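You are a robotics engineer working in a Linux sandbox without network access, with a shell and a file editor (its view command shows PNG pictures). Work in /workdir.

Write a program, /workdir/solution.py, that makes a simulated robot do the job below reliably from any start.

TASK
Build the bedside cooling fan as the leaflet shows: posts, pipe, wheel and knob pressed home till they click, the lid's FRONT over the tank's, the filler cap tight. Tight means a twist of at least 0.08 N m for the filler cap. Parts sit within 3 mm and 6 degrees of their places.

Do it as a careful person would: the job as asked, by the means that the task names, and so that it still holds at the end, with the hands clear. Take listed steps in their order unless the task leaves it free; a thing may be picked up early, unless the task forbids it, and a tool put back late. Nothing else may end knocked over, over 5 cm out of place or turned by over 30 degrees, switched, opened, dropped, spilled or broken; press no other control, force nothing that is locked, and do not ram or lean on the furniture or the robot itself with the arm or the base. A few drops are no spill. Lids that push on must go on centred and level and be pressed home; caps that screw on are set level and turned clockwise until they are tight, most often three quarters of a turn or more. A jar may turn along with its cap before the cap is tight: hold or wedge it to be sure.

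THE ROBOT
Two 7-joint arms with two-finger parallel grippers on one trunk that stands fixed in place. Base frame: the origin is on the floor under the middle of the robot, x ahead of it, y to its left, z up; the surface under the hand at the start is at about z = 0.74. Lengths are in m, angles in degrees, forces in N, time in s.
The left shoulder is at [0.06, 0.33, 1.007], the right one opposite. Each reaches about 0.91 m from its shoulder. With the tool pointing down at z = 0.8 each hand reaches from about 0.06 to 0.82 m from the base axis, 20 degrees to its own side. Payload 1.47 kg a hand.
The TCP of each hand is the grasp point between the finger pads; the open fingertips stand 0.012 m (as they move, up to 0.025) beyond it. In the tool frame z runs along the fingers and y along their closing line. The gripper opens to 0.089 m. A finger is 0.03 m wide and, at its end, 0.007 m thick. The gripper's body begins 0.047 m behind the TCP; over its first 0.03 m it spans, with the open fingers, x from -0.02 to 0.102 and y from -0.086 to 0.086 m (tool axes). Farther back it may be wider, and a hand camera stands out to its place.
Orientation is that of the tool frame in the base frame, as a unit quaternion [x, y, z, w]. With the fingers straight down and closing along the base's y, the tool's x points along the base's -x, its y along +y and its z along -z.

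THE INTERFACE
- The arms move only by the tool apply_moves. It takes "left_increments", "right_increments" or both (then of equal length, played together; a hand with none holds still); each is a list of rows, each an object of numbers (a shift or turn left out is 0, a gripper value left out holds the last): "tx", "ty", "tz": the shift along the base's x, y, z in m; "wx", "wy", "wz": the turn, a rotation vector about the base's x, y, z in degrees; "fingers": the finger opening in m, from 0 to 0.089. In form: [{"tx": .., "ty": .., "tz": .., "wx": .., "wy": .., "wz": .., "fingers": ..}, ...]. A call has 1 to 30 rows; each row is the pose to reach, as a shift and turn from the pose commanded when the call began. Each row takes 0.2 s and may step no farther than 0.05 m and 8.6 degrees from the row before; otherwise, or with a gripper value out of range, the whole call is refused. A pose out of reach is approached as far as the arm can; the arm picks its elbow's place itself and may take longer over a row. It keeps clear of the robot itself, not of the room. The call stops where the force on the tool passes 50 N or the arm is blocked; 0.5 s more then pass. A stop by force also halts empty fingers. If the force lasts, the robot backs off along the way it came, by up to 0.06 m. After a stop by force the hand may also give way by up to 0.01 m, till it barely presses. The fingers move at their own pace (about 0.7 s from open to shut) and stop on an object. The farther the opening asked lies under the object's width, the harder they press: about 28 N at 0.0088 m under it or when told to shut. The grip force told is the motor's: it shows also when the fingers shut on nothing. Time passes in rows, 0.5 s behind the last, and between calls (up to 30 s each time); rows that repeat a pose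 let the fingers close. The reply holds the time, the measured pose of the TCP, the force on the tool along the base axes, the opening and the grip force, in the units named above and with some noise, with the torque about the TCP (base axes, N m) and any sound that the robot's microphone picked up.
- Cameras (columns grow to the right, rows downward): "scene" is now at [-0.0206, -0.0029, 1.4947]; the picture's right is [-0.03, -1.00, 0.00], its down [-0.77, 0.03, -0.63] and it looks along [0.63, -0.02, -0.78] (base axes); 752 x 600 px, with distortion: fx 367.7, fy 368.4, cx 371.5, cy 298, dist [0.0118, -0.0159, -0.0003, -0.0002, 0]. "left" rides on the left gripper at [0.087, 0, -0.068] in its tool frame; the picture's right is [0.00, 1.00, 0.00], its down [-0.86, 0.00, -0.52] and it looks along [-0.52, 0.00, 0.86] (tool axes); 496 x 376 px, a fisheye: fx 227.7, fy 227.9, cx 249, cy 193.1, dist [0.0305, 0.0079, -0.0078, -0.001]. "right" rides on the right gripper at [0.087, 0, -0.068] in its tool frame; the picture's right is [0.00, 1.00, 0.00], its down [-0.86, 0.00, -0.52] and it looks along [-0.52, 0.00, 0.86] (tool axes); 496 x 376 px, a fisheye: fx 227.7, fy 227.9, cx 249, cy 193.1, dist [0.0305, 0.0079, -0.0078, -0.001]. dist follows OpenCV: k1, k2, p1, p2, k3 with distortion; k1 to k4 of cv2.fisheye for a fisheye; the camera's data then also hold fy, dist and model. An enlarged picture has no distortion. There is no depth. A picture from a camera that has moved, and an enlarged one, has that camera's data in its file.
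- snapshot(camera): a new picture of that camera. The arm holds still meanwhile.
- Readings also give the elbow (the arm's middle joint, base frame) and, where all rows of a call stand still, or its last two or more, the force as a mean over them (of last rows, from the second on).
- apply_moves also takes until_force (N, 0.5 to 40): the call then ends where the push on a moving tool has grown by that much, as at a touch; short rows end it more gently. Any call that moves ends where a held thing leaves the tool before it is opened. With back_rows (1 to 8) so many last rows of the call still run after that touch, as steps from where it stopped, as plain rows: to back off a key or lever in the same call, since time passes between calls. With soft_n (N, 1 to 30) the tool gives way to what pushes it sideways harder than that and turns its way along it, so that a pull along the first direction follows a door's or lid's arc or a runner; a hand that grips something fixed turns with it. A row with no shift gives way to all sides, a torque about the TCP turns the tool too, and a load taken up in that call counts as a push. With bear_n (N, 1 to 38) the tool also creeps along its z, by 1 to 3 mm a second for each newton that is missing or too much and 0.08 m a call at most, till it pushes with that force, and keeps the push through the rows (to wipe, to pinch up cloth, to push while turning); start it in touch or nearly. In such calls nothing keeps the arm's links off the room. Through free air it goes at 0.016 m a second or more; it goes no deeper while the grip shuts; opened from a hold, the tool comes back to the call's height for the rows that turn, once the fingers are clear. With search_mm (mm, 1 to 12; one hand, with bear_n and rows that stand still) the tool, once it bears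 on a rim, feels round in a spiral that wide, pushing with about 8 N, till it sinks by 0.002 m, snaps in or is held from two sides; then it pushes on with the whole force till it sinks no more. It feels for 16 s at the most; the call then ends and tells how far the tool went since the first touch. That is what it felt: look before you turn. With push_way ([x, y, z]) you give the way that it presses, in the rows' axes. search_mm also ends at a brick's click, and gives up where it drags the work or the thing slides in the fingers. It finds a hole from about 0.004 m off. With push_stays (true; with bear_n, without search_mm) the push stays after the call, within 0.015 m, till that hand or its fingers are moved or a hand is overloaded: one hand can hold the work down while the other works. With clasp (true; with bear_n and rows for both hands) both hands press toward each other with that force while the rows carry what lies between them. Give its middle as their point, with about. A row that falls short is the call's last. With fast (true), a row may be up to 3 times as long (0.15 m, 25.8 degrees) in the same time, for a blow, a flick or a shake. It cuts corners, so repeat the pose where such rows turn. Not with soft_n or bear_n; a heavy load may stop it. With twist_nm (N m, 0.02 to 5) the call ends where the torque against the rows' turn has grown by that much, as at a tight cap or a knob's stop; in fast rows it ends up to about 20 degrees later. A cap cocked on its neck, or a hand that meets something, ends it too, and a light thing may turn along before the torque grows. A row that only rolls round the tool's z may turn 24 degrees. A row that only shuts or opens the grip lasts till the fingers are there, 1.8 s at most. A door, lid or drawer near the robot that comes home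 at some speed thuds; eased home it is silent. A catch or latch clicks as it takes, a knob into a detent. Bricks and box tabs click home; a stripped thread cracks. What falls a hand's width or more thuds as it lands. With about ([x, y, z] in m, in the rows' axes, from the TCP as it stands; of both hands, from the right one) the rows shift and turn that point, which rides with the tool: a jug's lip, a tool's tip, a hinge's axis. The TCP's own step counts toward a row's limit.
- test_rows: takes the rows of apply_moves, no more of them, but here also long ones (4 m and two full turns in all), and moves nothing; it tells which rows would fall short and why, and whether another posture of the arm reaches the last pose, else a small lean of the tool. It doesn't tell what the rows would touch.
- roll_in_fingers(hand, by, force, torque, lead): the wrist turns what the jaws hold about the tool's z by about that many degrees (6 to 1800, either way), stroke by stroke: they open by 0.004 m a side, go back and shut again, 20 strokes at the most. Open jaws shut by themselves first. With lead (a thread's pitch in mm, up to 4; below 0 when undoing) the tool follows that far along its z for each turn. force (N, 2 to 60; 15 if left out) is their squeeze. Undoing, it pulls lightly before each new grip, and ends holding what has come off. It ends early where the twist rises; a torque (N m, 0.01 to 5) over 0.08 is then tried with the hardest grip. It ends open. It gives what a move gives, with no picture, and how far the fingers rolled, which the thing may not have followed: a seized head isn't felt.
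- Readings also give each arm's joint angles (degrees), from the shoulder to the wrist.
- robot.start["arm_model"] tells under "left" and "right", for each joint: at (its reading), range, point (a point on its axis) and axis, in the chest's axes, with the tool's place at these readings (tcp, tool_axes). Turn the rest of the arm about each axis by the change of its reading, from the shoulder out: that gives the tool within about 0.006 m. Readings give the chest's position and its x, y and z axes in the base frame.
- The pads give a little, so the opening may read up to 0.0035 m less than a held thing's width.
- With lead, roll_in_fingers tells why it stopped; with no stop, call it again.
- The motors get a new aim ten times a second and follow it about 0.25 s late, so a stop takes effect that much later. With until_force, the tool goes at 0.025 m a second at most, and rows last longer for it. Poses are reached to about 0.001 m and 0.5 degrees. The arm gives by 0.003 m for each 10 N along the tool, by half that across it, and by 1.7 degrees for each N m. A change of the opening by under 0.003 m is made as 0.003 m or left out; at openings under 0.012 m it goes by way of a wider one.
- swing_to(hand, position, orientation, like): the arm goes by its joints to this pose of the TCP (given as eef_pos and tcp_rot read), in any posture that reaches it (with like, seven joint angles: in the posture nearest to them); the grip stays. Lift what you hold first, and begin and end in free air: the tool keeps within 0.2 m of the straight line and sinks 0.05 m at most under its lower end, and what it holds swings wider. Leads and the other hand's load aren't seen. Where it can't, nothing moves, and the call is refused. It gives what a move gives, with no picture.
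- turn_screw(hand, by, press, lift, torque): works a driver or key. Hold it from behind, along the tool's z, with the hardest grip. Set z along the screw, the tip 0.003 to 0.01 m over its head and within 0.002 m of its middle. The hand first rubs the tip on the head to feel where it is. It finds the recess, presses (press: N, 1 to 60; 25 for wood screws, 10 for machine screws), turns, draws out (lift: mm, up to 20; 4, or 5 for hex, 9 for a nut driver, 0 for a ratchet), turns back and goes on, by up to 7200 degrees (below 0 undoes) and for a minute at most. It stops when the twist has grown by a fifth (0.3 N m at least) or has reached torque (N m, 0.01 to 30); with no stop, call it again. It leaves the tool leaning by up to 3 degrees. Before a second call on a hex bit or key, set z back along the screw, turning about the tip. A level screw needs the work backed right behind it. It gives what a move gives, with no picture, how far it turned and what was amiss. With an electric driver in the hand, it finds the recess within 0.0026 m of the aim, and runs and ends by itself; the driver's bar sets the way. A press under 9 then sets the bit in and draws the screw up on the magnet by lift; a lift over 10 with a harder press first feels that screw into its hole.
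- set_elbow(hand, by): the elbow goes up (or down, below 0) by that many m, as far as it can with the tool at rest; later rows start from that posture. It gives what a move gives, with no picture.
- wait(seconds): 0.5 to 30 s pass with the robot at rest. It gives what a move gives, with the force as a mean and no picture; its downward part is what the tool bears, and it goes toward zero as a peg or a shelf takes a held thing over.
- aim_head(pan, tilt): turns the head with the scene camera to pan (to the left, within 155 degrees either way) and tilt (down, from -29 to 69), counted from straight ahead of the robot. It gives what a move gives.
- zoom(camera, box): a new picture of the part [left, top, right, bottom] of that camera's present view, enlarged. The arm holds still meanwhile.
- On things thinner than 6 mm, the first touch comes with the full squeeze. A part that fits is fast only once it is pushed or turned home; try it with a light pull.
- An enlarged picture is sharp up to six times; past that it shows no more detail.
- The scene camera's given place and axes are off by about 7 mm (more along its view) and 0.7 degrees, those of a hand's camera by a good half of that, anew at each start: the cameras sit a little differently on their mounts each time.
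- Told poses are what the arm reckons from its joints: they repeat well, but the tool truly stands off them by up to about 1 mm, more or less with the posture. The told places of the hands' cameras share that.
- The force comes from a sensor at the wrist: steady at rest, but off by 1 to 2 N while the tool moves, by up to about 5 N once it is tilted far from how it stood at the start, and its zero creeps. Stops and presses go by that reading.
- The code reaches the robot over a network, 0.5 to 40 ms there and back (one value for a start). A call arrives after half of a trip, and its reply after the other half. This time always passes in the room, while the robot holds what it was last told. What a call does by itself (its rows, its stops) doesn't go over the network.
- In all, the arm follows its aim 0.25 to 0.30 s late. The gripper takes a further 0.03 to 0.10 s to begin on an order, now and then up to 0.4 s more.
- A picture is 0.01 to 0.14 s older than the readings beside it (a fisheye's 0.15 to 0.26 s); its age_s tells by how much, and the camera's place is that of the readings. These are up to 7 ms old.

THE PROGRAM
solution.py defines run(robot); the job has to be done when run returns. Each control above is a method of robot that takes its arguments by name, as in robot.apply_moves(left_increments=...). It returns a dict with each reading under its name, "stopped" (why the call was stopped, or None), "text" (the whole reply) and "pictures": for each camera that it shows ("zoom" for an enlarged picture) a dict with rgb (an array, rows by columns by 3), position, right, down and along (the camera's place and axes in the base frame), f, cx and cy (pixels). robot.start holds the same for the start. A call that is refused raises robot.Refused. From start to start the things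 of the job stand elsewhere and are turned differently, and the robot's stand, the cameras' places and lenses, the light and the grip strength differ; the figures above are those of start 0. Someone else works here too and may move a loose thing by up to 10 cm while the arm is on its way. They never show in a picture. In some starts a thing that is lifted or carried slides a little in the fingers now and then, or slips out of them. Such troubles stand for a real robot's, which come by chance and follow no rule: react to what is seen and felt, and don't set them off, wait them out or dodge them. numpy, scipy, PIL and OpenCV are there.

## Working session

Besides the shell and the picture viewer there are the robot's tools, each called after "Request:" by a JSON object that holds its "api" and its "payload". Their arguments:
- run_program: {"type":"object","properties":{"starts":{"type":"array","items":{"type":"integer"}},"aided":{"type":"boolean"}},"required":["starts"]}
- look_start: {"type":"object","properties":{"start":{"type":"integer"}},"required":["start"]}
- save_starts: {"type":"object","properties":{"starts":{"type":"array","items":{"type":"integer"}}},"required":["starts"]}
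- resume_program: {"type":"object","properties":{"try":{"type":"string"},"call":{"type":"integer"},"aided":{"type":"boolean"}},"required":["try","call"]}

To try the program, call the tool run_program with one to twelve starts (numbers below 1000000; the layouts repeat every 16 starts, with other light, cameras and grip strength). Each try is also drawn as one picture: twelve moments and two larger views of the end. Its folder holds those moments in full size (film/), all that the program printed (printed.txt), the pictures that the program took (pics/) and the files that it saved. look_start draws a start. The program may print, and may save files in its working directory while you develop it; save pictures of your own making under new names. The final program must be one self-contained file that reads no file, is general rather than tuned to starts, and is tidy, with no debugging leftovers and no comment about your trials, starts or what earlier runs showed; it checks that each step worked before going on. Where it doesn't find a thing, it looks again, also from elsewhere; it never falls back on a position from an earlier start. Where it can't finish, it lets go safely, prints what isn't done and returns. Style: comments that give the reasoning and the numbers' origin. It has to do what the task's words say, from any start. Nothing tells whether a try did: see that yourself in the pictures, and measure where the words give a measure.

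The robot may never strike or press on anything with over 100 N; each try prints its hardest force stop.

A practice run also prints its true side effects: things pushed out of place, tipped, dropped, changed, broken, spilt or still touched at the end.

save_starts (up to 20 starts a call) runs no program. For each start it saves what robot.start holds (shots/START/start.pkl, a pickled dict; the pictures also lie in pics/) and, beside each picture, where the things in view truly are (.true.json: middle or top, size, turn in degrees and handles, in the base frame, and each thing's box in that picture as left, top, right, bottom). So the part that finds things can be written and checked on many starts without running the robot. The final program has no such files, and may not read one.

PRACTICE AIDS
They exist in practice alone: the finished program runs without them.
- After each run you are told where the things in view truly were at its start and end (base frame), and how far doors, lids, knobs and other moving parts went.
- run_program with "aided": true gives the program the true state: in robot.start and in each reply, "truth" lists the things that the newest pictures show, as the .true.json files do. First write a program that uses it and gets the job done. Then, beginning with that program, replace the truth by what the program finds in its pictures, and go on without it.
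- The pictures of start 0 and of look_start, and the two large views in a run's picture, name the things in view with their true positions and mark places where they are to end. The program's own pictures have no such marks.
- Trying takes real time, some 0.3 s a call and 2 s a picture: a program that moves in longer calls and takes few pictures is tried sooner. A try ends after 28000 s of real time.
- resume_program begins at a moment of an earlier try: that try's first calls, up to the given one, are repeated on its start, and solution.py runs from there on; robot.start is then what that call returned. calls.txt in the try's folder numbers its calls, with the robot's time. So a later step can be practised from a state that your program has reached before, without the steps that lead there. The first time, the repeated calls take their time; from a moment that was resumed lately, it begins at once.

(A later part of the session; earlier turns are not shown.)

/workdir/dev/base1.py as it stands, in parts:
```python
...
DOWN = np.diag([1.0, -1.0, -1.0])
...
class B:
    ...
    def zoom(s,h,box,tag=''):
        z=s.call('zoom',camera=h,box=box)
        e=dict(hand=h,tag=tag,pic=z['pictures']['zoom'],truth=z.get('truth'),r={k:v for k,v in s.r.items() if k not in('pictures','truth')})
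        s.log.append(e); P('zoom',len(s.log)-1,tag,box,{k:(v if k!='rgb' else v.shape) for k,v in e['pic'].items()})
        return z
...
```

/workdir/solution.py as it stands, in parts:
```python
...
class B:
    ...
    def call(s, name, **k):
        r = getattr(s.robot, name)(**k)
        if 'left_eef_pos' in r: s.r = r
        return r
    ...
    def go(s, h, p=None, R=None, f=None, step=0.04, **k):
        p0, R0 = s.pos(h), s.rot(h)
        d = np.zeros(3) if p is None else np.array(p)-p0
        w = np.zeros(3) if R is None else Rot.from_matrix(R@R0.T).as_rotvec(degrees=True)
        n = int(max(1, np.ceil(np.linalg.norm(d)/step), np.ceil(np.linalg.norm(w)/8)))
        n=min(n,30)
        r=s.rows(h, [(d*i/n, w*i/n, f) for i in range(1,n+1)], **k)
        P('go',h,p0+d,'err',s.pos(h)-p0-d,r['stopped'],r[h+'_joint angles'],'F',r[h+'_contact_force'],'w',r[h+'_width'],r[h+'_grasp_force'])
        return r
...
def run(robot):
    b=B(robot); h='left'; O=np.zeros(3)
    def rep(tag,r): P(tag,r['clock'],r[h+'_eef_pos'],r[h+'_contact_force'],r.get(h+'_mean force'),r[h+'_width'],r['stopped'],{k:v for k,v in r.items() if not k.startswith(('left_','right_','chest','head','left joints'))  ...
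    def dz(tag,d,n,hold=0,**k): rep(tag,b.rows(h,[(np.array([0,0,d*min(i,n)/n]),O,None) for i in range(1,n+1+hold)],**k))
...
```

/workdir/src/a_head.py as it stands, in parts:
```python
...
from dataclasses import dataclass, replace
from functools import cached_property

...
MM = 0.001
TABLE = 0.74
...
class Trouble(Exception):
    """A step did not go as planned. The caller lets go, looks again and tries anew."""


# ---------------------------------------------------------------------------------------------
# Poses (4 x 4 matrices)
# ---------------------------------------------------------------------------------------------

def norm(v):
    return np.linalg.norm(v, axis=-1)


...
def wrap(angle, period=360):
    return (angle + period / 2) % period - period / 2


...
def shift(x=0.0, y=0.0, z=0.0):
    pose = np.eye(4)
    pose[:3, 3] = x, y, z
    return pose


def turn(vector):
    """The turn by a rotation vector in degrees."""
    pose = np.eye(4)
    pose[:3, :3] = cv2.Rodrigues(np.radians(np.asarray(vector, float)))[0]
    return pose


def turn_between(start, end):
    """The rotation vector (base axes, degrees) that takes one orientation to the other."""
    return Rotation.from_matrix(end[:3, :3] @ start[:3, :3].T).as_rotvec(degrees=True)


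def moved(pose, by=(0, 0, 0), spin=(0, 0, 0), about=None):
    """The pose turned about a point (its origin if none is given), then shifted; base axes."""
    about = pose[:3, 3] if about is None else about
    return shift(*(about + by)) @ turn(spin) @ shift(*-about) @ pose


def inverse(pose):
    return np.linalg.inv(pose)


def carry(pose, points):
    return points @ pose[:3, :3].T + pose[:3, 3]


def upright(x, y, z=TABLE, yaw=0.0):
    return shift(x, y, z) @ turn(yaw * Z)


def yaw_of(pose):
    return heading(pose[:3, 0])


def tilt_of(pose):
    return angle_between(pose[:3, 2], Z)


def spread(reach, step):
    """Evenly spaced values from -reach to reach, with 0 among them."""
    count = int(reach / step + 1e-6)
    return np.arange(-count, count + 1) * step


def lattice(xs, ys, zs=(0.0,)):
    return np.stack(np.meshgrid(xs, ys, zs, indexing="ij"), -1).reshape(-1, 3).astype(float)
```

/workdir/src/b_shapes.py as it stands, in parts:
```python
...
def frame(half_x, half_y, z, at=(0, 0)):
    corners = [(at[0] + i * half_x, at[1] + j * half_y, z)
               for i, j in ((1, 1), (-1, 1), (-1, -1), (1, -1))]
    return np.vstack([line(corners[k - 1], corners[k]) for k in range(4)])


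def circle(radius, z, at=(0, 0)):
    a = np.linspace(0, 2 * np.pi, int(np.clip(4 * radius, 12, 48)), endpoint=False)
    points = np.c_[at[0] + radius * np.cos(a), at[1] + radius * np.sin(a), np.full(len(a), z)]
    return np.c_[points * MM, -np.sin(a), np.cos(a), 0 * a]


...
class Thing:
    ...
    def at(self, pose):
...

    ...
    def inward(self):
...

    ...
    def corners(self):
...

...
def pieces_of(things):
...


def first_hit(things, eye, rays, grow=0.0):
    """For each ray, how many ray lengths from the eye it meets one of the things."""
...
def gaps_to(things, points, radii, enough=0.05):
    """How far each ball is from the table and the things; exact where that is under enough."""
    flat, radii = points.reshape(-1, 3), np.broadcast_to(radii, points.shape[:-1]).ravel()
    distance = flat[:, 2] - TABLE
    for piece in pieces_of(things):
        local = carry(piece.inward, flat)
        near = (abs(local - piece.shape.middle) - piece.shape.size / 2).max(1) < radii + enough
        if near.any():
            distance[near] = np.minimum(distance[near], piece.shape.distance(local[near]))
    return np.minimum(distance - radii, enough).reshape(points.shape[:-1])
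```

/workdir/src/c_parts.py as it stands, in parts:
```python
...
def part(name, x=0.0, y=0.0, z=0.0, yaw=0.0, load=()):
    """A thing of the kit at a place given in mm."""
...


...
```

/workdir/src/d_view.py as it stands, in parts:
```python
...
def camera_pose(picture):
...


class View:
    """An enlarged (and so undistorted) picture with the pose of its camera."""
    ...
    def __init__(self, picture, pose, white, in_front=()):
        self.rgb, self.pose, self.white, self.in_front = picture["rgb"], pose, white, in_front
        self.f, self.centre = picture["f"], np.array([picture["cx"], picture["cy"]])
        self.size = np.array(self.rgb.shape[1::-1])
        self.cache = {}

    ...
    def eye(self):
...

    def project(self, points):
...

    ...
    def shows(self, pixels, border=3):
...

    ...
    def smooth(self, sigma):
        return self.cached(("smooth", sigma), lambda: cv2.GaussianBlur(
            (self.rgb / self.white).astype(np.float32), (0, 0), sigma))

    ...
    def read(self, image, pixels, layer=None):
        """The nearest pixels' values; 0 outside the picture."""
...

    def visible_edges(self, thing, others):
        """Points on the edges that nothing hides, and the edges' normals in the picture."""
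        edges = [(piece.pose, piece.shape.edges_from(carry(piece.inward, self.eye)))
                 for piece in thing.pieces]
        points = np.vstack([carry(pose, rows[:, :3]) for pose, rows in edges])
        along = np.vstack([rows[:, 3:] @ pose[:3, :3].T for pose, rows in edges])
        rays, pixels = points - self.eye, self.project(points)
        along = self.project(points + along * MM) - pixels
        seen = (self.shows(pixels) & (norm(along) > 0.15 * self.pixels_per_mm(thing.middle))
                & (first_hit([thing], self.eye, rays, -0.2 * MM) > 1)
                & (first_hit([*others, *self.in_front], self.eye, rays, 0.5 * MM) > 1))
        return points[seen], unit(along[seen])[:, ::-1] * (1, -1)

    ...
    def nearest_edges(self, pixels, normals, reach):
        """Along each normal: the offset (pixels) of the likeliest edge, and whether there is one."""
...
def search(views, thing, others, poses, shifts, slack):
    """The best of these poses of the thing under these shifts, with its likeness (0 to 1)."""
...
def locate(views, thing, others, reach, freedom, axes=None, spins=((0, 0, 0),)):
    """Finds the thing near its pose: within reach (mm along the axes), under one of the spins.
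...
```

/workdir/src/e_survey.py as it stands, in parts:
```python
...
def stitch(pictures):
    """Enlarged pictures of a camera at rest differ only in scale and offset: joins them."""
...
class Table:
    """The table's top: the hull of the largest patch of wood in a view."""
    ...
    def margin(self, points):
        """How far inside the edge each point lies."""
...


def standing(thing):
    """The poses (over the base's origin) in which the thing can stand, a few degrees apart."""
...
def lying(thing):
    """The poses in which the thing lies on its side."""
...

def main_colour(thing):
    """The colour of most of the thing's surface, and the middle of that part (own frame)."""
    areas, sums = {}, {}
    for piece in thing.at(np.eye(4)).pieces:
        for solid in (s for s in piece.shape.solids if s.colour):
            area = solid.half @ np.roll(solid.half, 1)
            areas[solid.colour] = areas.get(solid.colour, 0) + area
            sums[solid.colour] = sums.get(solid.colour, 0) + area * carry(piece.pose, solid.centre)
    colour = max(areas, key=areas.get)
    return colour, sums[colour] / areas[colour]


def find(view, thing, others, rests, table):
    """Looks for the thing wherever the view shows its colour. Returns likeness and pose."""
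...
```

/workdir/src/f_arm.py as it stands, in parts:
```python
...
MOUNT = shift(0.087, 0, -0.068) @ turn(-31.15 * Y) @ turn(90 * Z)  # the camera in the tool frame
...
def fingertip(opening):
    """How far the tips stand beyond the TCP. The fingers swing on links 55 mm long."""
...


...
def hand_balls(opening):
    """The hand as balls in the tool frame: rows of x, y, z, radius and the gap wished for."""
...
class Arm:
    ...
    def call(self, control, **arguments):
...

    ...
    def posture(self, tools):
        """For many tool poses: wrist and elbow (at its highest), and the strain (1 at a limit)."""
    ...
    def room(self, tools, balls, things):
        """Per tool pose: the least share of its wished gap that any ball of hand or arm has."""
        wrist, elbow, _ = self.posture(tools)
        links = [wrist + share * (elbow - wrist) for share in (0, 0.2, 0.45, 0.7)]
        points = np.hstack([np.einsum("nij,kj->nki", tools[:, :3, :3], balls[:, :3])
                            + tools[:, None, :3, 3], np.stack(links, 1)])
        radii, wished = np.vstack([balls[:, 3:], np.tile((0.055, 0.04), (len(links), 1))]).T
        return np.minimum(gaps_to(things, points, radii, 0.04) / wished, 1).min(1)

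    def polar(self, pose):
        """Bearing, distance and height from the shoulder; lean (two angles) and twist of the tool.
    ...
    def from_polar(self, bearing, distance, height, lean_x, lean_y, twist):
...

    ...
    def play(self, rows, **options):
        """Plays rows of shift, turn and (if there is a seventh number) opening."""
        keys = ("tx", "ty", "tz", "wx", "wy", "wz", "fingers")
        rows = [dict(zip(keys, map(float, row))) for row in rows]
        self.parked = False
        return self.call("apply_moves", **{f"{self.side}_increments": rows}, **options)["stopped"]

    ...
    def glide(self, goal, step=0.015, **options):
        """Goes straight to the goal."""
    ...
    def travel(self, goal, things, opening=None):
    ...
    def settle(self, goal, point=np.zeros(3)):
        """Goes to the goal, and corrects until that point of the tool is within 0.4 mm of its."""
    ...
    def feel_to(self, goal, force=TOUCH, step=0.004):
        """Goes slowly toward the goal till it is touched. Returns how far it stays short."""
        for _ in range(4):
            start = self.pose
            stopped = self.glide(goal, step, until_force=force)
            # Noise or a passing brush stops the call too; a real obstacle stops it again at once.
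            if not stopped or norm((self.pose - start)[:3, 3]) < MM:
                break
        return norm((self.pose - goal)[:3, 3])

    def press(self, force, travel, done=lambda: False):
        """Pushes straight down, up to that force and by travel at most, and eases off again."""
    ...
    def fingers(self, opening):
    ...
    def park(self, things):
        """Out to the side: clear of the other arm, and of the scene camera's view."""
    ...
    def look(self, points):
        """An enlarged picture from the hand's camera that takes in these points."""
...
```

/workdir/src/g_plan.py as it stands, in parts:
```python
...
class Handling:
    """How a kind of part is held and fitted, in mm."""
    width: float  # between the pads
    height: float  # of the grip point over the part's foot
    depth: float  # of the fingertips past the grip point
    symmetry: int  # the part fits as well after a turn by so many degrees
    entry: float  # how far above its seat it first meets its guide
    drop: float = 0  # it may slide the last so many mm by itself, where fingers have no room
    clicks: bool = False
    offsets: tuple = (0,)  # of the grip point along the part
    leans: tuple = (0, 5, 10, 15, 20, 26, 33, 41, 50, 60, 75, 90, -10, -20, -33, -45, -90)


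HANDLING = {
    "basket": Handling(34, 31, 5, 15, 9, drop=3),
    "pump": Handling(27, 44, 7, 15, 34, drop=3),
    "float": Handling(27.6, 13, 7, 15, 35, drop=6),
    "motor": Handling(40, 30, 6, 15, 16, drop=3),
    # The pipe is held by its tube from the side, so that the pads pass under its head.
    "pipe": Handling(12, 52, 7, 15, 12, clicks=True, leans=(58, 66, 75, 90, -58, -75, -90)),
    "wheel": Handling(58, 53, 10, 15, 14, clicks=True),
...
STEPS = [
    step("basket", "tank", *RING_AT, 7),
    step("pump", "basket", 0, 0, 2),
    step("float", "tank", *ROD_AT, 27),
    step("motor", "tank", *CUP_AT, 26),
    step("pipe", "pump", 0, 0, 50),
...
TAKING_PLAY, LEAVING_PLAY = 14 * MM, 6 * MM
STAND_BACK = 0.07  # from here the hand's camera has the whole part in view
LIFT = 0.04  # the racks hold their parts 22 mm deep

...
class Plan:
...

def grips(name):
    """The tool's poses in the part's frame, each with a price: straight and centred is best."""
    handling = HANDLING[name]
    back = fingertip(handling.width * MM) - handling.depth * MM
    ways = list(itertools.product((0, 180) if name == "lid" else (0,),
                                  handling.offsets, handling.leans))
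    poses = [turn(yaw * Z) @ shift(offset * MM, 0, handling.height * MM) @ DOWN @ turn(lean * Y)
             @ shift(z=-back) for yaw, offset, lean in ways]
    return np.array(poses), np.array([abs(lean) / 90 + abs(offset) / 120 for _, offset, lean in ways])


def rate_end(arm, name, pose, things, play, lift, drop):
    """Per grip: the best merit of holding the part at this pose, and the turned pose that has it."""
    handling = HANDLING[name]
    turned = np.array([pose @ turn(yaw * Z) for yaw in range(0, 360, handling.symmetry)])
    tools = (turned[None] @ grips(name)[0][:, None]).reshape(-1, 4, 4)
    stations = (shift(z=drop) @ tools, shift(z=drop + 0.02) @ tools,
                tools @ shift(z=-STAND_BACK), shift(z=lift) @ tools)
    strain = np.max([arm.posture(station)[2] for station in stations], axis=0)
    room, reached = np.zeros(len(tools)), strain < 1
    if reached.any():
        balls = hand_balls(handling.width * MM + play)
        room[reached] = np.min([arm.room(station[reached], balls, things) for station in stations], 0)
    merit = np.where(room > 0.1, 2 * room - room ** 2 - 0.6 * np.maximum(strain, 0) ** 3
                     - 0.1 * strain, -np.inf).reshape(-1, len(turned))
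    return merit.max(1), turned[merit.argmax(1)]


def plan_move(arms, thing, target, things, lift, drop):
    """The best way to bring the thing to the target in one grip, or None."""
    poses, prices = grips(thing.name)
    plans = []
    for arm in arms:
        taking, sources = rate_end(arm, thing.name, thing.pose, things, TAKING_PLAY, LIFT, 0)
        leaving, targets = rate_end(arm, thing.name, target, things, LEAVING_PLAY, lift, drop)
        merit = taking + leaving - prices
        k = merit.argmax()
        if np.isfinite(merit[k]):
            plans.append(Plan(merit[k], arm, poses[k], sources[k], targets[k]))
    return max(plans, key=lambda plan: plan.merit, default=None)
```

```bash
cd /workdir; python3 - <<'E'
s=open('/workdir/src/g_plan.py').read()
a=s.index('def grips(name)'); b=s.index('def rate_end')
s=s[:a]+'''@cache
def grips(name):
    """The tool's poses in the part's frame, each with a price: straight and centred is best."""
    handling, poses, prices = HANDLING[name], [], []
    for yaw, offset, lean in itertools.product((0, 180) if name == "lid" else (0,),
                                               handling.offsets, handling.leans):
        # A pad that meets the part askew leads with its (rounded) corner, so it goes less deep.
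        depth = handling.depth - 12 * np.sin(np.radians(abs(wrap(lean, 90))))
        poses.append(turn(yaw * Z) @ shift(offset * MM, 0, handling.height * MM) @ DOWN
                     @ turn(lean * Y) @ shift(z=depth * MM - fingertip(handling.width * MM)))
        prices.append((abs(lean) - handling.leans[0]) / 90 + abs(offset) / 120)
    return np.array(poses), np.array(prices)


'''+s[b:]
s=s.replace('Handling(12, 52, 7,','Handling(12, 52, 7.5,')
open('/workdir/src/g_plan.py','w').write(s)
s=open('/workdir/src/a_head.py').read()
s=s.replace('import cached_property','import cache, cached_property')
open('/workdir/src/a_head.py','w').write(s)
E
cat > src/h_bench.py <<'E'
# ---------------------------------------------------------------------------------------------
# What is where
# ---------------------------------------------------------------------------------------------

# A model that lies on its thing has a likeness of 0.65 to 0.9; on other things it stays under 0.5.
SEEN, SURE = 0.52, 0.68
# The colours of the table and of the tank's rim as shares of the lid's white.
WOOD, RIM_BLUE = (0.52, 0.39, 0.31), (0.55, 0.79, 1.01)
# How far a pose may be off (mm, degrees) for a thing that stands on the table or in a guide.
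ON_TABLE, IN_GUIDE = (4, 4, 0.7, 0.2, 0.2, 2), (2, 2, 1.5, 1.5, 1.5, 1.5)


def yaws(reach, step):
    return [yaw * Z for yaw in spread(reach, step)]


class Bench:
    """The robot's arms, and all things on the table as they were last seen."""

    def __init__(self, robot):
        self.robot = robot
        self.arms = [Arm(robot, "left"), Arm(robot, "right")]
        kit = [part("leaflet"), part("tank"), part("lid"), *RACKS, *map(part, (
            "basket", "float", "knob", "cap", "wheel", "motor", "pump", "pipe"))]
        self.order = [thing.name for thing in kit] + ["pad", "panel", "grille", "post"]
        self.things, self.missing = {}, {thing.name: thing for thing in kit}
        self.table, self.scene_correction = None, np.eye(4)

    @property
    def tank(self):
        return self.things["tank"]

    def note(self, thing):
        self.things[thing.name] = thing
        self.missing.pop(thing.name, None)

    def besides(self, *names):
        return [thing for name, thing in self.things.items() if name not in names]

    def use(self, arm):
        """The arms don't avoid each other, so only one is over the table at a time."""
        for other in self.arms:
            if other is not arm:
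                other.park(self.besides())
        return arm

    def scene(self):
        """The whole table from the head, with both arms out of the way."""
        self.use(None)
        picture = self.robot.start["pictures"]["scene"]
        wide, tiles = View(picture, camera_pose(picture), 1), []
        for y in (0.45, -0.45, 0):
            pixels = wide.project(lattice((0.32, 0.97), (y - 0.26, y + 0.26), (TABLE, TABLE + 0.08)))
            box = np.clip([pixels.min(0), pixels.max(0)], 0, wide.size).astype(int)
            tiles.append(self.robot.zoom(camera="scene", box=box.ravel().tolist())["pictures"]["zoom"])
        picture = stitch(tiles)
        view = View(picture, self.scene_correction @ camera_pose(picture), 1)
        view.white = view.median(lattice(0.65 + spread(0.2, 0.02), spread(0.5, 0.02), [TABLE])) / WOOD
        return view

    def survey(self):
        """Finds every thing anew, the large and plain ones first so that they mislead no search."""
        view = self.scene()
        self.table = Table(view)
        known, self.things = self.things, {}
        self.missing.update(known)
        for name in (name for name in self.order if name in self.missing):
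            thing, likeness = self.missing[name], 0
            if name in known:
                thing, likeness = locate([view], thing, self.besides(), (12, 12, 0), ON_TABLE)
            self.seek(view, thing, likeness)

    def seek(self, view, thing, likeness=0):
        """Notes the thing where the view shows it best, if it beats its present likeness."""
        pose = thing.pose
        for rests in rests_of(thing):
            if likeness < SURE or thing.name == "pipe":
                better, found = find(view, thing, self.besides(thing.name), rests, self.table)
                if better > likeness:
                    likeness, pose = better, found
        if likeness > SEEN:
            self.note(thing.at(pose))

    def vantage(self, arm, point, twist=0, lean=0, back=(0.03, 0, 0.17)):
        """A free pose in reach from which the hand's camera faces the point."""
        place = arm.polar(shift(*point) @ DOWN)[:3]
        tools = np.array([shift(z=rise) @ arm.from_polar(*place, 0, -lean - more, twist)
                          @ shift(*-np.array(back))
                          for rise in (0, 0.03, 0.07) for more in range(0, 50, 5)])
        good = ((arm.posture(tools)[2] < 0.9)
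                & (arm.room(tools, hand_balls(0.089), self.besides()) > 0.9))
        if not good.any():
            raise Trouble(f"the {arm.side} hand has nowhere to look from")
        return tools[good.argmax()]

    def require(self, name):
        """Looks for a missing thing again: from the head, then from above with both hands."""
        if name in self.missing:
            self.survey()
        for y, x in itertools.product((0.1, 0.4, -0.1, -0.4), (0.55, 0.75)):
            if name in self.missing:
                arm, spot = self.use(self.arms[y < 0]), np.array([x, y, TABLE])
                arm.travel(self.vantage(arm, spot, 0, 15, (-0.05, 0, 0.3)), self.besides(), 0.089)
                self.seek(arm.look(spot + lattice((-0.2, 0.2), (-0.22, 0.22))), self.missing[name])
        if name in self.missing:
            raise Trouble(f"the {name} is nowhere to be seen")

    def calibrate(self, arm):
        """Finds how the hand's camera sits on its mount, from five views of the tank's rim."""
        views, sightings = [], []
        for twist, lean, back in ((0, 35, (0, 0, 0.17)), (-80, 5, (0, -0.04, 0.16)),
                                  (0, 5, (0.05, 0.06, 0.16)), (0, 5, (0.05, -0.06, 0.16)),
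                                  (80, 5, (0, 0.04, 0.16))):
            goal = self.vantage(self.use(arm), carry(self.tank.pose, RIM * MM * Z), twist, lean, back)
            arm.travel(goal, self.besides(), 0.089)
            view = arm.look(carry(self.tank.pose, lattice((-0.11, 0.11), (-0.11, 0.11), [0.04])))
            tank = locate([view], self.tank, [], (40, 40, 10), IN_GUIDE, spins=yaws(3, 3))[0]
            tank, likeness = locate([view], tank, [], (6, 6, 8), (3, 3, 4, 1, 1, 1))
            if likeness < SEEN:
                raise Trouble("the tank is not where it was")
            self.note(tank.at(upright(*tank.pose[:2, 3], yaw=yaw_of(tank.pose))))
            points, normals = view.visible_edges(tank, self.besides("tank"))
            pixels, local = view.project(points), carry(tank.inward, points)
            gaps, found = view.nearest_edges(pixels, normals, 2)
            rim = found & (abs(local[:, :2]).max(1) > 0.083) & (local[:, 2] > 0.03)
            views.append(view)
            sightings.append((view.pose, local[rim], (pixels + normals * gaps[:, None])[rim],
                              normals[rim]))
            arm.white = view.median(carry(tank.pose, frame(76, 76, RIM)[:, :3])) / RIM_BLUE

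        def unpack(x):
            return shift(*x[:3] * MM) @ turn(x[3:6]), moved(self.tank.pose, x[6:9] * MM, x[9] * Z)

        def misses(x):
            correction, pose = unpack(x)
            rows = [[5 * x[8]]]  # the table's height is known, the camera's along the tool hardly
            for view, (told, local, pixels, normals) in zip(views, sightings):
                view.pose = told @ correction
                rows.append(((view.project(carry(pose, local)) - pixels) * normals).sum(1))
            return np.hstack(rows)

        result = least_squares(misses, least_squares(misses, np.zeros(10)).x, loss="soft_l1")
        if np.quantile(abs(result.fun), 0.8) > 0.8:  # pixels; a tank at rest gives about 0.3
            raise Trouble("the views of the tank disagree")
        arm.correction, pose = unpack(result.x)
        self.note(self.tank.at(pose))

    def prepare(self):
        """Finds the kit, and brings all three cameras into line with the arms."""
        self.require("tank")
        if all(arm.correction is not None for arm in self.arms):
            return
        for arm in self.arms:
            if arm.correction is None:
                self.calibrate(arm)
        seen, likeness = locate([self.scene()], self.tank, [], (40, 40, 0), ON_TABLE, spins=yaws(2, 2))
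        if likeness > SEEN:
            self.scene_correction = self.tank.pose @ seen.inward
            for thing in self.besides("tank"):
                self.note(thing.at(self.scene_correction @ thing.pose))


E
python3 - <<'E'
s=open('/workdir/src/d_view.py').read()
s=s.replace('''    def visible_edges(self''','''    def median(self, points):
        """The picture's middling colour at these points."""
        pixels = self.project(points)
        col, row = pixels[self.shows(pixels)].astype(int).T
        return np.median(self.rgb[row, col], axis=0)

    def visible_edges(self''')
s=s.replace('self.cache','self.store')
s=s.replace('self.stored','self.cached')
open('/workdir/src/d_view.py','w').write(s)
s=open('/workdir/src/e_survey.py').read()
s=s.replace('''def main_colour''','''def rests_of(thing):
    """The families of poses in which the thing may be found, the likeliest first."""
    if thing.name in ("pad", "panel", "grille", "post"):
        return [lying(thing)]
    return [standing(thing)] + ([lying(thing)] if thing.shape.drums[0] else [])


def main_colour''')
open('/workdir/src/e_survey.py','w').write(s)
E
grep -n "store\|cached" src/d_view.py; python3 tools/t11.py | sed 's/.*motor/motor/'
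```

```text
46:        self.store = {}
70:    def cached(self, key, make):
71:        if key not in self.store:
72:            self.store[key] = make()
73:        return self.store[key]
76:        return self.cached(("smooth", sigma), lambda: cv2.GaussianBlur(
80:        return self.cached("colours", lambda: colour_maps(self.smooth(1.2)))[name]
98:        return self.cached(("edges", slack), make)
motor r 10 1.86, pipe l -75 1.15, wheel r 15 1.83 2.8s
motor l 5 1.94, pipe l -58 1.88, wheel r 20 1.70 2.4s
motor r 10 1.87, pipe l 75 0.89, wheel r 15 1.79 2.8s
motor l 5 1.93, pipe r 58 1.58, wheel r 15 1.78 2.1s
motor r 15 1.80, pipe r 90 0.75, wheel r 0 1.99 2.9s
motor r 0 2.00, pipe NONE, wheel r 0 1.97 2.7s
motor r 10 1.87, pipe r -58 1.55, wheel r 10 1.84 2.0s
motor l 0 1.95, pipe r 66 1.50, wheel r 5 1.92 2.8s
motor l 0 1.99, pipe l -58 1.90, wheel r 10 1.89 2.9s
motor r 0 2.00, pipe l -58 1.89, wheel r 0 1.98 2.6s
motor r 41 1.05, pipe NONE, wheel r 20 1.76 1.7s
```

```bash
cd /workdir; python3 - <<'E'
import re
def sub(f,*pairs):
    s=open('/workdir/src/'+f).read()
    for a,b in zip(pairs[::2],pairs[1::2]):
        assert a in s,(f,a); s=s.replace(a,b)
    open('/workdir/src/'+f,'w').write(s)
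sub('b_shapes.py','from the table and the things','from the things','distance = flat[:, 2] - TABLE','distance = np.full(len(flat), np.inf)')
sub('f_arm.py','        return np.minimum(gaps_to(things, points, radii, 0.04) / wished, 1).min(1)','''        gaps = np.minimum(gaps_to(things, points, radii, 0.04), points[..., 2] - radii - TABLE)
        return np.minimum(gaps / wished, 1).min(1)''')
sub('g_plan.py','''    offsets: tuple = (0,)  # of the grip point along the part
''','''    offsets: tuple = (0,)  # of the grip point along the part
    aside: float = 0  # and across it
''','''HANDLING = {
''','''HANDLING = {
    "tank": Handling(17.5, 33, 7, 90, 0, offsets=(0, 20, -20, 33, -33), aside=75.5),
''','if name == "lid" else','if name in ("lid", "tank") else','''turn(yaw * Z) @ shift(offset * MM, 0, handling.height * MM) @ DOWN''','''upright(offset * MM, handling.aside * MM, handling.height * MM, yaw) @ DOWN''',
'def rate_end(arm, name, pose,','def rate_end(arm, name, holds, pose,','grips(name)[0][:, None]','holds[:, None]','thing.name, thing.pose, things','thing.name, poses, thing.pose, things','thing.name, target, things','thing.name, poses, target, things')
sub('h_bench.py','''class Bench:''','''def levelled(thing):
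    """The thing set squarely on the table, if it was seen about so."""
    if tilt_of(thing.pose) > 3 or abs(thing.pose[2, 3] - TABLE) > 0.01:
        return thing
    return thing.at(upright(*thing.pose[:2, 3], yaw=yaw_of(thing.pose)))


class Bench:''','self.note(thing.at(pose))\n\n    def vantage','self.note(levelled(thing.at(pose)))\n\n    def vantage','self.note(thing.at(self.scene_correction @ thing.pose))','self.note(levelled(thing.at(self.scene_correction @ thing.pose)))','self.tank.pose @ seen.inward','self.tank.pose @ levelled(seen).inward')
open('/workdir/tools/sub.py','w').write('''def sub(f,*pairs):
    s=open('/workdir/src/'+f).read()
    for a,b in zip(pairs[::2],pairs[1::2]):
        assert a in s,(f,a); s=s.replace(a,b)
    open('/workdir/src/'+f,'w').write(s)
def between(f,a,b,new):
    s=open('/workdir/src/'+f).read(); i=s.index(a); j=s.index(b,i+1) if b else len(s)
    open('/workdir/src/'+f,'w').write(s[:i]+new+s[j:])
''')
E
cat > src/i_job.py <<'E'
# ---------------------------------------------------------------------------------------------
# The job
# ---------------------------------------------------------------------------------------------

# Flat pads leave a part three ways to move: along the tool's x and z, and round its y.
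IN_HAND = (3, 0.7, 3, 0.5, 3, 0.5)
HARDEST_FIT = 38  # N; push fits take 35 at most
# Where to try next if a part lands on the rim of its seat. The lead-ins catch about 1.5 mm.
FEELS = [np.zeros(3)] + [carry(turn(a * Z), radius * MM * X) for radius, count in ((1.5, 4), (3, 8))
                         for a in np.arange(count) * 360 / count]


class Job(Bench):
    def __init__(self, robot):
        super().__init__(robot)
        self.plan = None  # of the part that was taken last

    def host(self, step):
        return next(piece for piece in self.tank.pieces if piece.name == step.host)

    def seat(self, step):
        return self.host(step).pose @ step.seat

    def headroom(self, step):
        """How high over its seat the part is clear of all that the tank holds."""
        return self.tank.corners[:, 2].max() + 0.015 - self.seat(step)[2, 3]

    def source(self, name):
        """The next part of this kind, and the things that stay behind when it is taken."""
        if name in self.things or name in self.missing:
            self.require(name)
            return self.things[name], self.besides(name)
        rack = next(rack.name for rack in RACKS if any(slot.name == name for slot in rack.load))
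        self.require(rack)
        rack = self.things[rack]
        slot = next(slot for slot in rack.load if slot.name == name)
        rest = replace(rack, load=tuple(other for other in rack.load if other is not slot))
        return slot.at(rack.pose @ slot.pose), self.besides(rack.name) + [rest]

    # Taking a part

    def plan_step(self, step, thing, others, arms):
        return plan_move(arms, thing, self.seat(step), others, self.headroom(step),
                         HANDLING[step.name].drop * MM)

    def stopover(self, step, thing, others):
        """A free place and pose on the table from which the part can go to its seat in one grip."""
        spots = lattice(np.arange(0.4, 0.66, 0.03), spread(0.45, 0.03), [TABLE + 0.005])
        space = np.minimum(gaps_to(others, spots, 0, 0.13), self.table.margin(spots) + 0.02)
        spots = spots[np.argsort(0.1 * norm(spots - (0.5, 0, TABLE)) - space)[:24:4]]
        rests = lying(thing)[::5] if thing.name == "pipe" else [upright(0, 0)] + lying(thing)[::5]
        best = (-np.inf, None)
        for spot, rest in itertools.product(spots, rests):
            pose = shift(*spot[:2]) @ rest
            second = self.plan_step(step, thing.at(pose), others, self.arms)
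            if second and second.merit > best[0]:
                first = plan_move(self.arms, thing, pose, others, LIFT, 2 * MM)
                if first and min(first.merit + 0.7, second.merit) > best[0]:
                    best = min(first.merit + 0.7, second.merit), pose
            if best[0] > GOOD_PLAN + 0.3:
                break
        return best

    def inspect(self, plan, thing, others):
        """Measures the part from close by. Flat and lying ones need a second view from aside."""
        arm, everything = self.use(plan.arm), others + [thing]
        front = plan.source @ plan.grip @ shift(z=-STAND_BACK)
        stands = [front @ shift(z=-0.06) if thing.name == "lid" else front]
        if thing.name in ("pad", "panel", "grille", "pipe") or tilt_of(thing.pose) > 10:
            sides = np.array([shift(z=0.03) @ front @ shift(x, y)
                              for x in (0, -0.04) for y in (0.075, -0.075)])
            sight = [len(thing.corners) - sum(first_hit(others, eye, thing.corners - eye) < 1)
                     for eye in (sides @ MOUNT)[:, :3, 3]]
            free = (arm.posture(sides)[2] < 1) & (arm.room(sides, hand_balls(0.089), everything) > 0.7)
            if free.any():
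                stands.insert(0, sides[np.argmax(free * (1 + np.array(sight)))])
        views = []
        for stand in stands:
            arm.travel(stand, everything, min(HANDLING[thing.name].width * MM + 0.04, 0.089))
            views.append(arm.look(surroundings(thing, 0.02)))
        thing = measure(views, thing, others)
        if thing is None:
            raise Trouble("it is not where it was")
        return thing

    def take(self, plan, thing, others):
        arm, width = plan.arm, HANDLING[thing.name].width * MM
        tool = plan.source @ plan.grip
        arm.travel(tool @ shift(z=-STAND_BACK), others + [thing], width + TAKING_PLAY)
        arm.settle(tool @ shift(z=-0.045))
        if arm.feel_to(tool) > 3 * MM:
            raise Trouble("the fingers met something on their way")
        arm.settle(tool)
        arm.fingers(0)
        if abs(arm.opening - width) > 3 * MM:
            arm.fingers(width + TAKING_PLAY)
            raise Trouble("the fingers missed it")
        arm.held, self.plan = thing.at(inverse(plan.grip)), plan
        self.things = {other.name: other for other in others}

    def fetch(self, step):
        """Takes the step's part in a grip that suits its seat, putting it down once if need be."""
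        for _ in range(3):
            thing, others = self.source(step.name)
            plan, stop = self.plan_step(step, thing, others, self.arms), None
            if (plan is None or plan.merit < GOOD_PLAN) and thing.shape.size[0] < 0.06:
                merit, pose = self.stopover(step, thing, others)
                if merit > (plan.merit + 0.3 if plan else -np.inf):
                    stop = pose

            def choose(arms):
                found = (self.plan_step(step, thing, others, arms) if stop is None
                         else plan_move(arms, thing, stop, others, LIFT, 2 * MM))
                if found is None:
                    raise OutOfReach("no grip suits both its place and its seat")
                return found

            plan = choose(self.arms)
            thing = self.inspect(plan, thing, others)
            if step.name in self.things:
                self.note(thing)
            self.take(choose([plan.arm]), thing, others)
            plan.arm.glide(shift(z=LIFT) @ plan.arm.pose, 0.01)
            self.check_hold()
            if stop is None:
                return
            self.put_down(self.plan.target)
        raise Trouble("it could not be brought into a good grip")

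    def check_hold(self):
        arm = self.plan.arm
        if abs(arm.opening - HANDLING[arm.held.name].width * MM) > 3 * MM:
            raise Trouble("it has slipped")

    def let_go(self, arm):
        """Opens, notes where the part was left, and draws the hand back."""
        thing, arm.held = arm.held.at(arm.pose @ arm.held.pose), None
        self.note(thing)
        arm.fingers(HANDLING[thing.name].width * MM + LEAVING_PLAY)
        arm.glide(arm.pose @ shift(z=-0.045), 0.01)

    def put_down(self, pose):
        arm = self.plan.arm
        tool = pose @ arm.held.inward
        arm.travel(shift(z=LIFT) @ tool, self.besides())
        self.check_hold()
        arm.settle(shift(z=0.03) @ tool, arm.held.pose[:3, 3])
        arm.feel_to(shift(z=-3 * MM) @ tool)
        self.let_go(arm)

    # Fitting it

    def sight_host(self, view, step, in_the_way, reach):
        """Measures the tank in this view, then the part of it that bears the seat."""
        others = in_the_way + self.besides("tank", step.name)
        tank, likeness = locate([view], levelled(self.tank), others, (reach, reach, 0), ON_TABLE,
                                spins=yaws(reach / 4, 1.5))
        if likeness < SEEN:
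            raise Trouble("the tank is not where it was")
        self.note(tank)
        if step.host != "tank":
            rest = replace(tank, load=tuple(p for p in tank.load if p.name != step.host))
            host = locate([view], self.host(step), others + [rest], (2, 2, 0), ON_TABLE)[0]
            self.note(replace(rest, load=rest.load + (host.at(tank.inward @ host.pose),)))

    def aim(self, step, reach):
        """Measures the part in the fingers and its seat in one picture."""
        arm = self.plan.arm
        self.check_hold()
        held = arm.held.at(arm.pose @ arm.held.pose)
        mouth = shift(z=HANDLING[step.name].entry * MM) @ self.seat(step)
        view = arm.look(np.vstack([held.corners, carry(mouth, lattice((-0.07, 0.07), (-0.07, 0.07)))]))
        pads = arm.pose @ shift(z=fingertip(arm.opening) - 0.01)
        held, likeness = locate([view], held, [], (reach / 2, 0, reach), IN_HAND, pads,
                                [angle * Y for angle in spread(reach * 0.8, 1)])
        if likeness > SEEN:
            arm.held = held.at(inverse(arm.pose) @ held.pose)
        if step.name != "lid":  # the lid hides the tank from the hand that carries it
            self.sight_host(view, step, [held], reach)

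    def deliver(self, step):
        arm, handling = self.use(self.plan.arm), HANDLING[step.name]
        merits, targets = rate_end(arm, step.name, arm.held.inward[None], self.seat(step),
                                   self.besides(), LEAVING_PLAY, self.headroom(step),
                                   (handling.drop + 2) * MM)
        if np.isinf(merits[0]):
            self.put_down(self.plan.source)
            raise OutOfReach("its seat cannot be reached in this grip")
        turned = inverse(self.seat(step)) @ targets[0]

        def tool(height):
            return shift(z=height) @ self.seat(step) @ turned @ arm.held.inward

        entry = handling.entry * MM
        arm.travel(tool(self.headroom(step)), self.besides())
        self.aim(step, 10)
        arm.settle(tool(self.headroom(step)))
        arm.feel_to(tool(entry + 7 * MM))
        self.aim(step, 3)
        arm.sounds = ""
        for aside in FEELS:
            arm.settle(shift(*aside) @ tool(entry + 4 * MM), arm.held.pose[:3, 3])
            arm.feel_to(shift(z=-entry - (4 + OVERRUN) * MM) @ arm.pose, step=0.002)
            if (arm.pose - tool(entry))[2, 3] < -3 * MM:
                break
        else:
            raise Trouble("it does not find its way in")
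        high = (arm.pose - tool(0))[2, 3]
        if handling.clicks:
            arm.press(HARDEST_FIT, high + 3 * MM, lambda: "click" in arm.sounds)
        elif high > (handling.drop + 2) * MM:
            arm.press(15, high)
        if step.name == "cap":
            self.screw_down(arm)
        self.let_go(arm)

    def screw_down(self, arm):
        arm.call("roll_in_fingers", hand=arm.side, by=900, force=25, torque=0.15, lead=3)

    def confirm(self, step):
        """Looks at the part where it was left, and counts it to the fan if it sits right."""
        arm, thing = self.plan.arm, self.things[step.name]
        arm.glide(arm.pose @ shift(z=-0.025), opening=0.089)
        view = arm.look(surroundings(thing, 0.05))
        turned = turn(HANDLING[step.name].symmetry * Z * round(
            yaw_of(inverse(self.seat(step)) @ thing.pose) / HANDLING[step.name].symmetry))
        if step.name != "lid":
            self.sight_host(view, step, [thing], 6)
        seat = self.seat(step) @ turned
        thing, likeness = locate([view], thing.at(seat), self.besides(step.name), (4, 4, 0), IN_GUIDE)
        DEV("confirm", step.name, likeness, (inverse(self.seat(step)) @ thing.pose)[:3, 3] / MM, turn_between(seat, thing.pose), arm.sounds)
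        if likeness < SEEN - 0.1:
            raise Trouble("it does not sit in its seat")
        del self.things[step.name]
        self.note(replace(self.tank, load=self.tank.load + (thing.at(self.tank.inward @ seat),)))

    # Making room

    def draw_tank_near(self):
        """Slides the tank to where both hands reach over it, upright and with a tall part."""
        self.survey()
        self.require("tank")
        tank, others = self.tank, self.besides("tank")
        outline, tops = frame(84, 84, 5)[:, :3], frame(SOCKET, SOCKET, 0)[:, :3]
        moves = lattice(spread(0.28, 0.01), spread(0.16, 0.01), spread(30, 10))
        moves = moves[(moves[:, 0] < 0.015) & (moves[:, 0] + tank.pose[0, 3] > 0.44)]

        def slid(move, share=1):
            return moved(tank.pose, (*move[:2] * share, 0), move[2] * share * Z)

        def awkwardness(pose):
            # The left hand brings the tall parts, so it counts more than the right.
            left, right = (norm((carry(pose, tops) - arm.shoulder)[:, :2]).max() for arm in self.arms)
            return max(left, right - 0.06, 0.58) + 0.0003 * abs(wrap(yaw_of(pose), 90))

        def is_free(move):
            edges = np.array([carry(slid(move, share), outline) for share in np.linspace(0, 1, 9)])
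            gaps = gaps_to(others, edges, 0, 0.03).min(1)
            return (self.table.margin(edges[-1]).min() > 0.01 and gaps[-1] > 0.02
                    and gaps.min() > min(0.012, gaps[0] - MM))

        prices = np.array([awkwardness(slid(move)) + 0.02 * norm(move[:2]) for move in moves])
        better = np.argsort(prices)[:sum(prices < awkwardness(tank.pose) - 0.02)]
        move = next(filter(is_free, moves[better]), None)
        if move is None:
            return
        goal, plans = slid(move), []
        for arm in self.arms:
            holds, prices = grips("tank")
            merits, sources = rate_end(arm, "tank", holds, tank.pose, self.besides(), LEAVING_PLAY, 0, 0)
            k = np.argmax(merits - prices)
            plans.append(Plan(merits[k] - prices[k], arm, tank.inward @ sources[k] @ holds[k],
                              tank.pose, goal))
        plan = max(plans, key=lambda plan: plan.merit)
        if np.isinf(plan.merit):
            return
        tank = self.inspect(plan, tank, others)
        self.note(tank)
        self.take(replace(plan, source=tank.pose), tank, others)
        plan.arm.glide(goal @ tank.inward @ plan.arm.pose, 0.005, until_force=12)
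        self.let_go(plan.arm)
        self.survey()

    # The whole

    def carry_out(self, step):
        """Does one step, with a fresh look and a new try after each mishap."""
        for tries_left in reversed(range(6)):
            try:
                self.prepare()
                if not (self.plan and self.plan.arm.held):
                    if self.far_tank:
                        self.draw_tank_near()
                        self.far_tank = False
                    self.fetch(step)
                self.deliver(step)
                self.confirm(step)
                return
            except (Trouble, self.robot.Refused) as trouble:
                print(f"{step.name}: {trouble}")
                if not tries_left:
                    raise
                self.far_tank |= isinstance(trouble, OutOfReach)
                self.back_off()
                self.survey()

    def back_off(self):
        for arm in (arm for arm in self.arms if not arm.parked):
            if arm.held and arm.opening < HANDLING[arm.held.name].width * MM - 3 * MM:
                self.note(arm.held.at(self.plan.source))
                arm.held = None
            arm.glide(shift(z=0.05) @ arm.pose if arm.held else arm.pose @ shift(z=-0.05), 0.01)


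def run(robot):
    job = Job(robot)
    for number, step in enumerate(STEPS):
        job.far_tank = step.name == "pad" and STEPS[number - 1].name != "pad"
        try:
            job.carry_out(step)
        except (Trouble, robot.Refused):
            print("Not done:", ", ".join(step.name for step in STEPS[number:]))
            return
    job.use(None)
    print("The fan is built.")
E
python3 - <<'E'
import sys; sys.path.insert(0,'/workdir/tools')
from sub import *
sub('a_head.py','''tries anew."""
''','''tries anew."""


class OutOfReach(Trouble):
    """A trouble that drawing the tank nearer may cure."""
''')
sub('g_plan.py','''LIFT = 0.04''','''GOOD_PLAN = 1.0  # of 2 for an upright grip with ample room and reach at both ends
OVERRUN = 20
LIFT = 0.04''')
sub('h_bench.py','''class Bench:''','''def surroundings(thing, margin):
    return (thing.corners[:, None] + lattice((-margin, margin), (-margin, margin))).reshape(-1, 3)


def measure(views, thing, others):
    """The thing as close views show it, if it is within 25 mm of where it was thought to be."""
    round_and_upright = thing.shape.drums[0] and tilt_of(thing.pose) < 10
    spins = yaws(0 if round_and_upright else 6, 3)
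    on_table = levelled(thing) is not thing and thing.pose[2, 3] < TABLE + 3 * MM
    if on_table and thing.name != "pipe":  # the pipe may stand on its peg
        thing = locate(views, thing, others, (25, 25, 0), ON_TABLE, spins=spins)[0]
        thing, likeness = locate(views, levelled(thing), others, (4, 4, 0), ON_TABLE)
    else:
        # Low things may be what it rests on, and their places are only roughly known.
        others = [piece for piece in pieces_of(others) if "rack" not in piece.name]
        thing = locate(views, thing, others, (20, 20, 0), ON_TABLE, spins=spins)[0]
        tilts = lattice(spread(2, 2), spread(2, 2))
        thing, likeness = locate(views, thing, others, (5, 5, 6), (2, 2, 2, 2, 2, 2), spins=tilts)
    return thing if likeness > SEEN else None


class Bench:''')
E
cat > src/z_dev.py <<'E'


# ======== DEV ONLY ========
import time as _time, pickle as _pickle, traceback as _tb
np.set_printoptions(precision=2, suppress=True, linewidth=220)
_LOG=open('log.txt','w'); _S=dict(clock=0,n=0,calls=0,t0=_time.time()); _OUT=[]
def DEV(*a): print('%6.1f c%d'%(_S['clock'],_S['calls']),*['%.2f'%v if isinstance(v,float) else v for v in a],file=_LOG,flush=True)
def _draw(view,thing,others,text):
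    im=np.ascontiguousarray(view.rgb[...,::-1])
    pts,_=view.visible_edges(thing,others)
    for u in view.project(pts): cv2.circle(im,tuple(np.rint(u*16).astype(int).tolist()),10,(255,0,255),-1,cv2.LINE_AA,4)
    if im.shape[1]>800:
        c=np.clip(view.project(thing.middle).astype(int)-248,0,view.size-496); im=im[c[1]:c[1]+496,c[0]:c[0]+496].copy()
    cv2.putText(im,text,(3,16),0,0.55,(0,255,255),1); return im
_locate=locate
def locate(views,thing,others,reach,freedom,axes=None,spins=((0,0,0),)):
    t0=_time.time(); r,l=_locate(views,thing,others,reach,freedom,axes,spins); _S['n']+=1
    R=np.eye(3) if axes is None else axes[:3,:3]
    DEV('  locate#%d'%_S['n'],thing.name,reach,'L',float(l),views[-1].likeness(r,others,np.zeros((1,3)),MM)[:,0],'d',(r.middle-thing.middle)@R/MM,turn_between(thing.pose,r.pose)@R,'at',r.pose[:3,3]/MM,'%.1fs'%(_time.time()-t0))
    cv2.imwrite('v%03d_%s.jpg'%(_S['n'],thing.name.replace(' ','')),np.hstack([_draw(v,r,others,'%d %s %.2f'%(_S['n'],thing.name,l))[:490] for v in views]),[1,85])
    return r,l
_find=find
def find(view,thing,others,rests,table):
    l,p=_find(view,thing,others,rests,table); DEV('  find',thing.name,len(rests),float(l),p[:3,3]/MM); return l,p
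def _wrap(cls,name,show):
    f=getattr(cls,name)
    def g(self,*a,**k):
        show(self,*a,**k); return f(self,*a,**k)
    setattr(cls,name,g)
_wrap(Job,'carry_out',lambda s,st:DEV('=== STEP',st.name,'real %.0f'%(_time.time()-_S['t0'])))
_wrap(Job,'take',lambda s,p,t,o:DEV('take',t.name,p.arm.side,'merit',float(p.merit),'lean',float(np.degrees(np.arctan2(p.grip[2,0],-p.grip[2,2]))),p.grip[:3,3]/MM))
for _n in('survey','calibrate','deliver','put_down','draw_tank_near','confirm','back_off'): _wrap(Job,_n,lambda s,*a,_n=_n,**k:DEV(_n))
_deliver=Job.deliver
def _d(self,step):
    _S['step']=step; return _deliver(self,step)
Job.deliver=_d
_wrap(Job,'let_go',lambda s,arm:DEV('let_go',arm.held.name,'foot in seat',(inverse(s.seat(_S['step']))@arm.pose@arm.held.pose)[:3,3]/MM if 'step' in _S else '',arm.sounds))
_wrap(Arm,'press',lambda s,f,t,*a:DEV('press',f,t/MM))
_wrap(Trouble,'__init__',lambda s,*a:DEV('!!! TROUBLE',*a))
class _Robot:
    def __init__(s,r): s.r=r; s.start=r.start; s.Refused=r.Refused
    def __getattr__(s,name):
        def f(**k):
            try: r=getattr(s.r,name)(**k)
            except s.r.Refused as e: DEV('!!! REFUSED',name,e); raise
            _S['calls']+=1; _S['clock']=r.get('clock',_S['clock'])
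            h=k.get('hand') or next((x[:-11] for x in k if x.endswith('_increments')),None)
            extra={a:b for a,b in r.items() if not a.startswith(('left_','right_','chest','head','left joints','right joints','stopped','stops so')) and a not in('text','truth','pictures','clock')}
            if h and h+'_eef_pos' in r:
                DEV('    .',name[:5],h[0],len(k.get(h+'_increments',[])),'u' if 'until_force' in k else '',np.array(r[h+'_eef_pos'])*1e3,'F',r[h+'_contact_force'],'T',r[h+'_wrist_torque'],'w',r[h+'_width']*1e3,'J',np.rint(r[h+'_joint angles']).astype(int),(r['stopped'] or '')[8:110].replace('the force on the tool changed by as much as was asked','TOUCH').split(';')[0],extra or '')
            elif extra and name!='zoom': DEV('    .',name,extra)
            if r.get('truth') and name=='zoom': DEV('    truth',[(t['name'].split()[-1],*[round(c*1e3) for c in t['centre']],t['yaw'],t['tilt']) for t in r['truth']])
            return r
        return f
_run=run
def run(robot):
    try: _run(_Robot(robot))
    except Exception: DEV(_tb.format_exc()); print(_tb.format_exc()[-600:])
    DEV('END real %.0f'%(_time.time()-_S['t0']))
E
cat > build.sh <<'E'
#!/bin/bash
# build.sh [dev [extra python]] : concatenates src -> solution.py
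cd /workdir
if [ "$1" = dev ]; then cat src/[a-z]_*.py > solution.py; echo "$2" >> solution.py; else cat src/[a-y]_*.py | grep -v '^ *DEV(' > solution.py; fi
python3 -m py_compile solution.py && wc -l solution.py
E
chmod +x build.sh; ./build.sh dev "STEPS=STEPS[:4]"
```

```text
1679 solution.py
```

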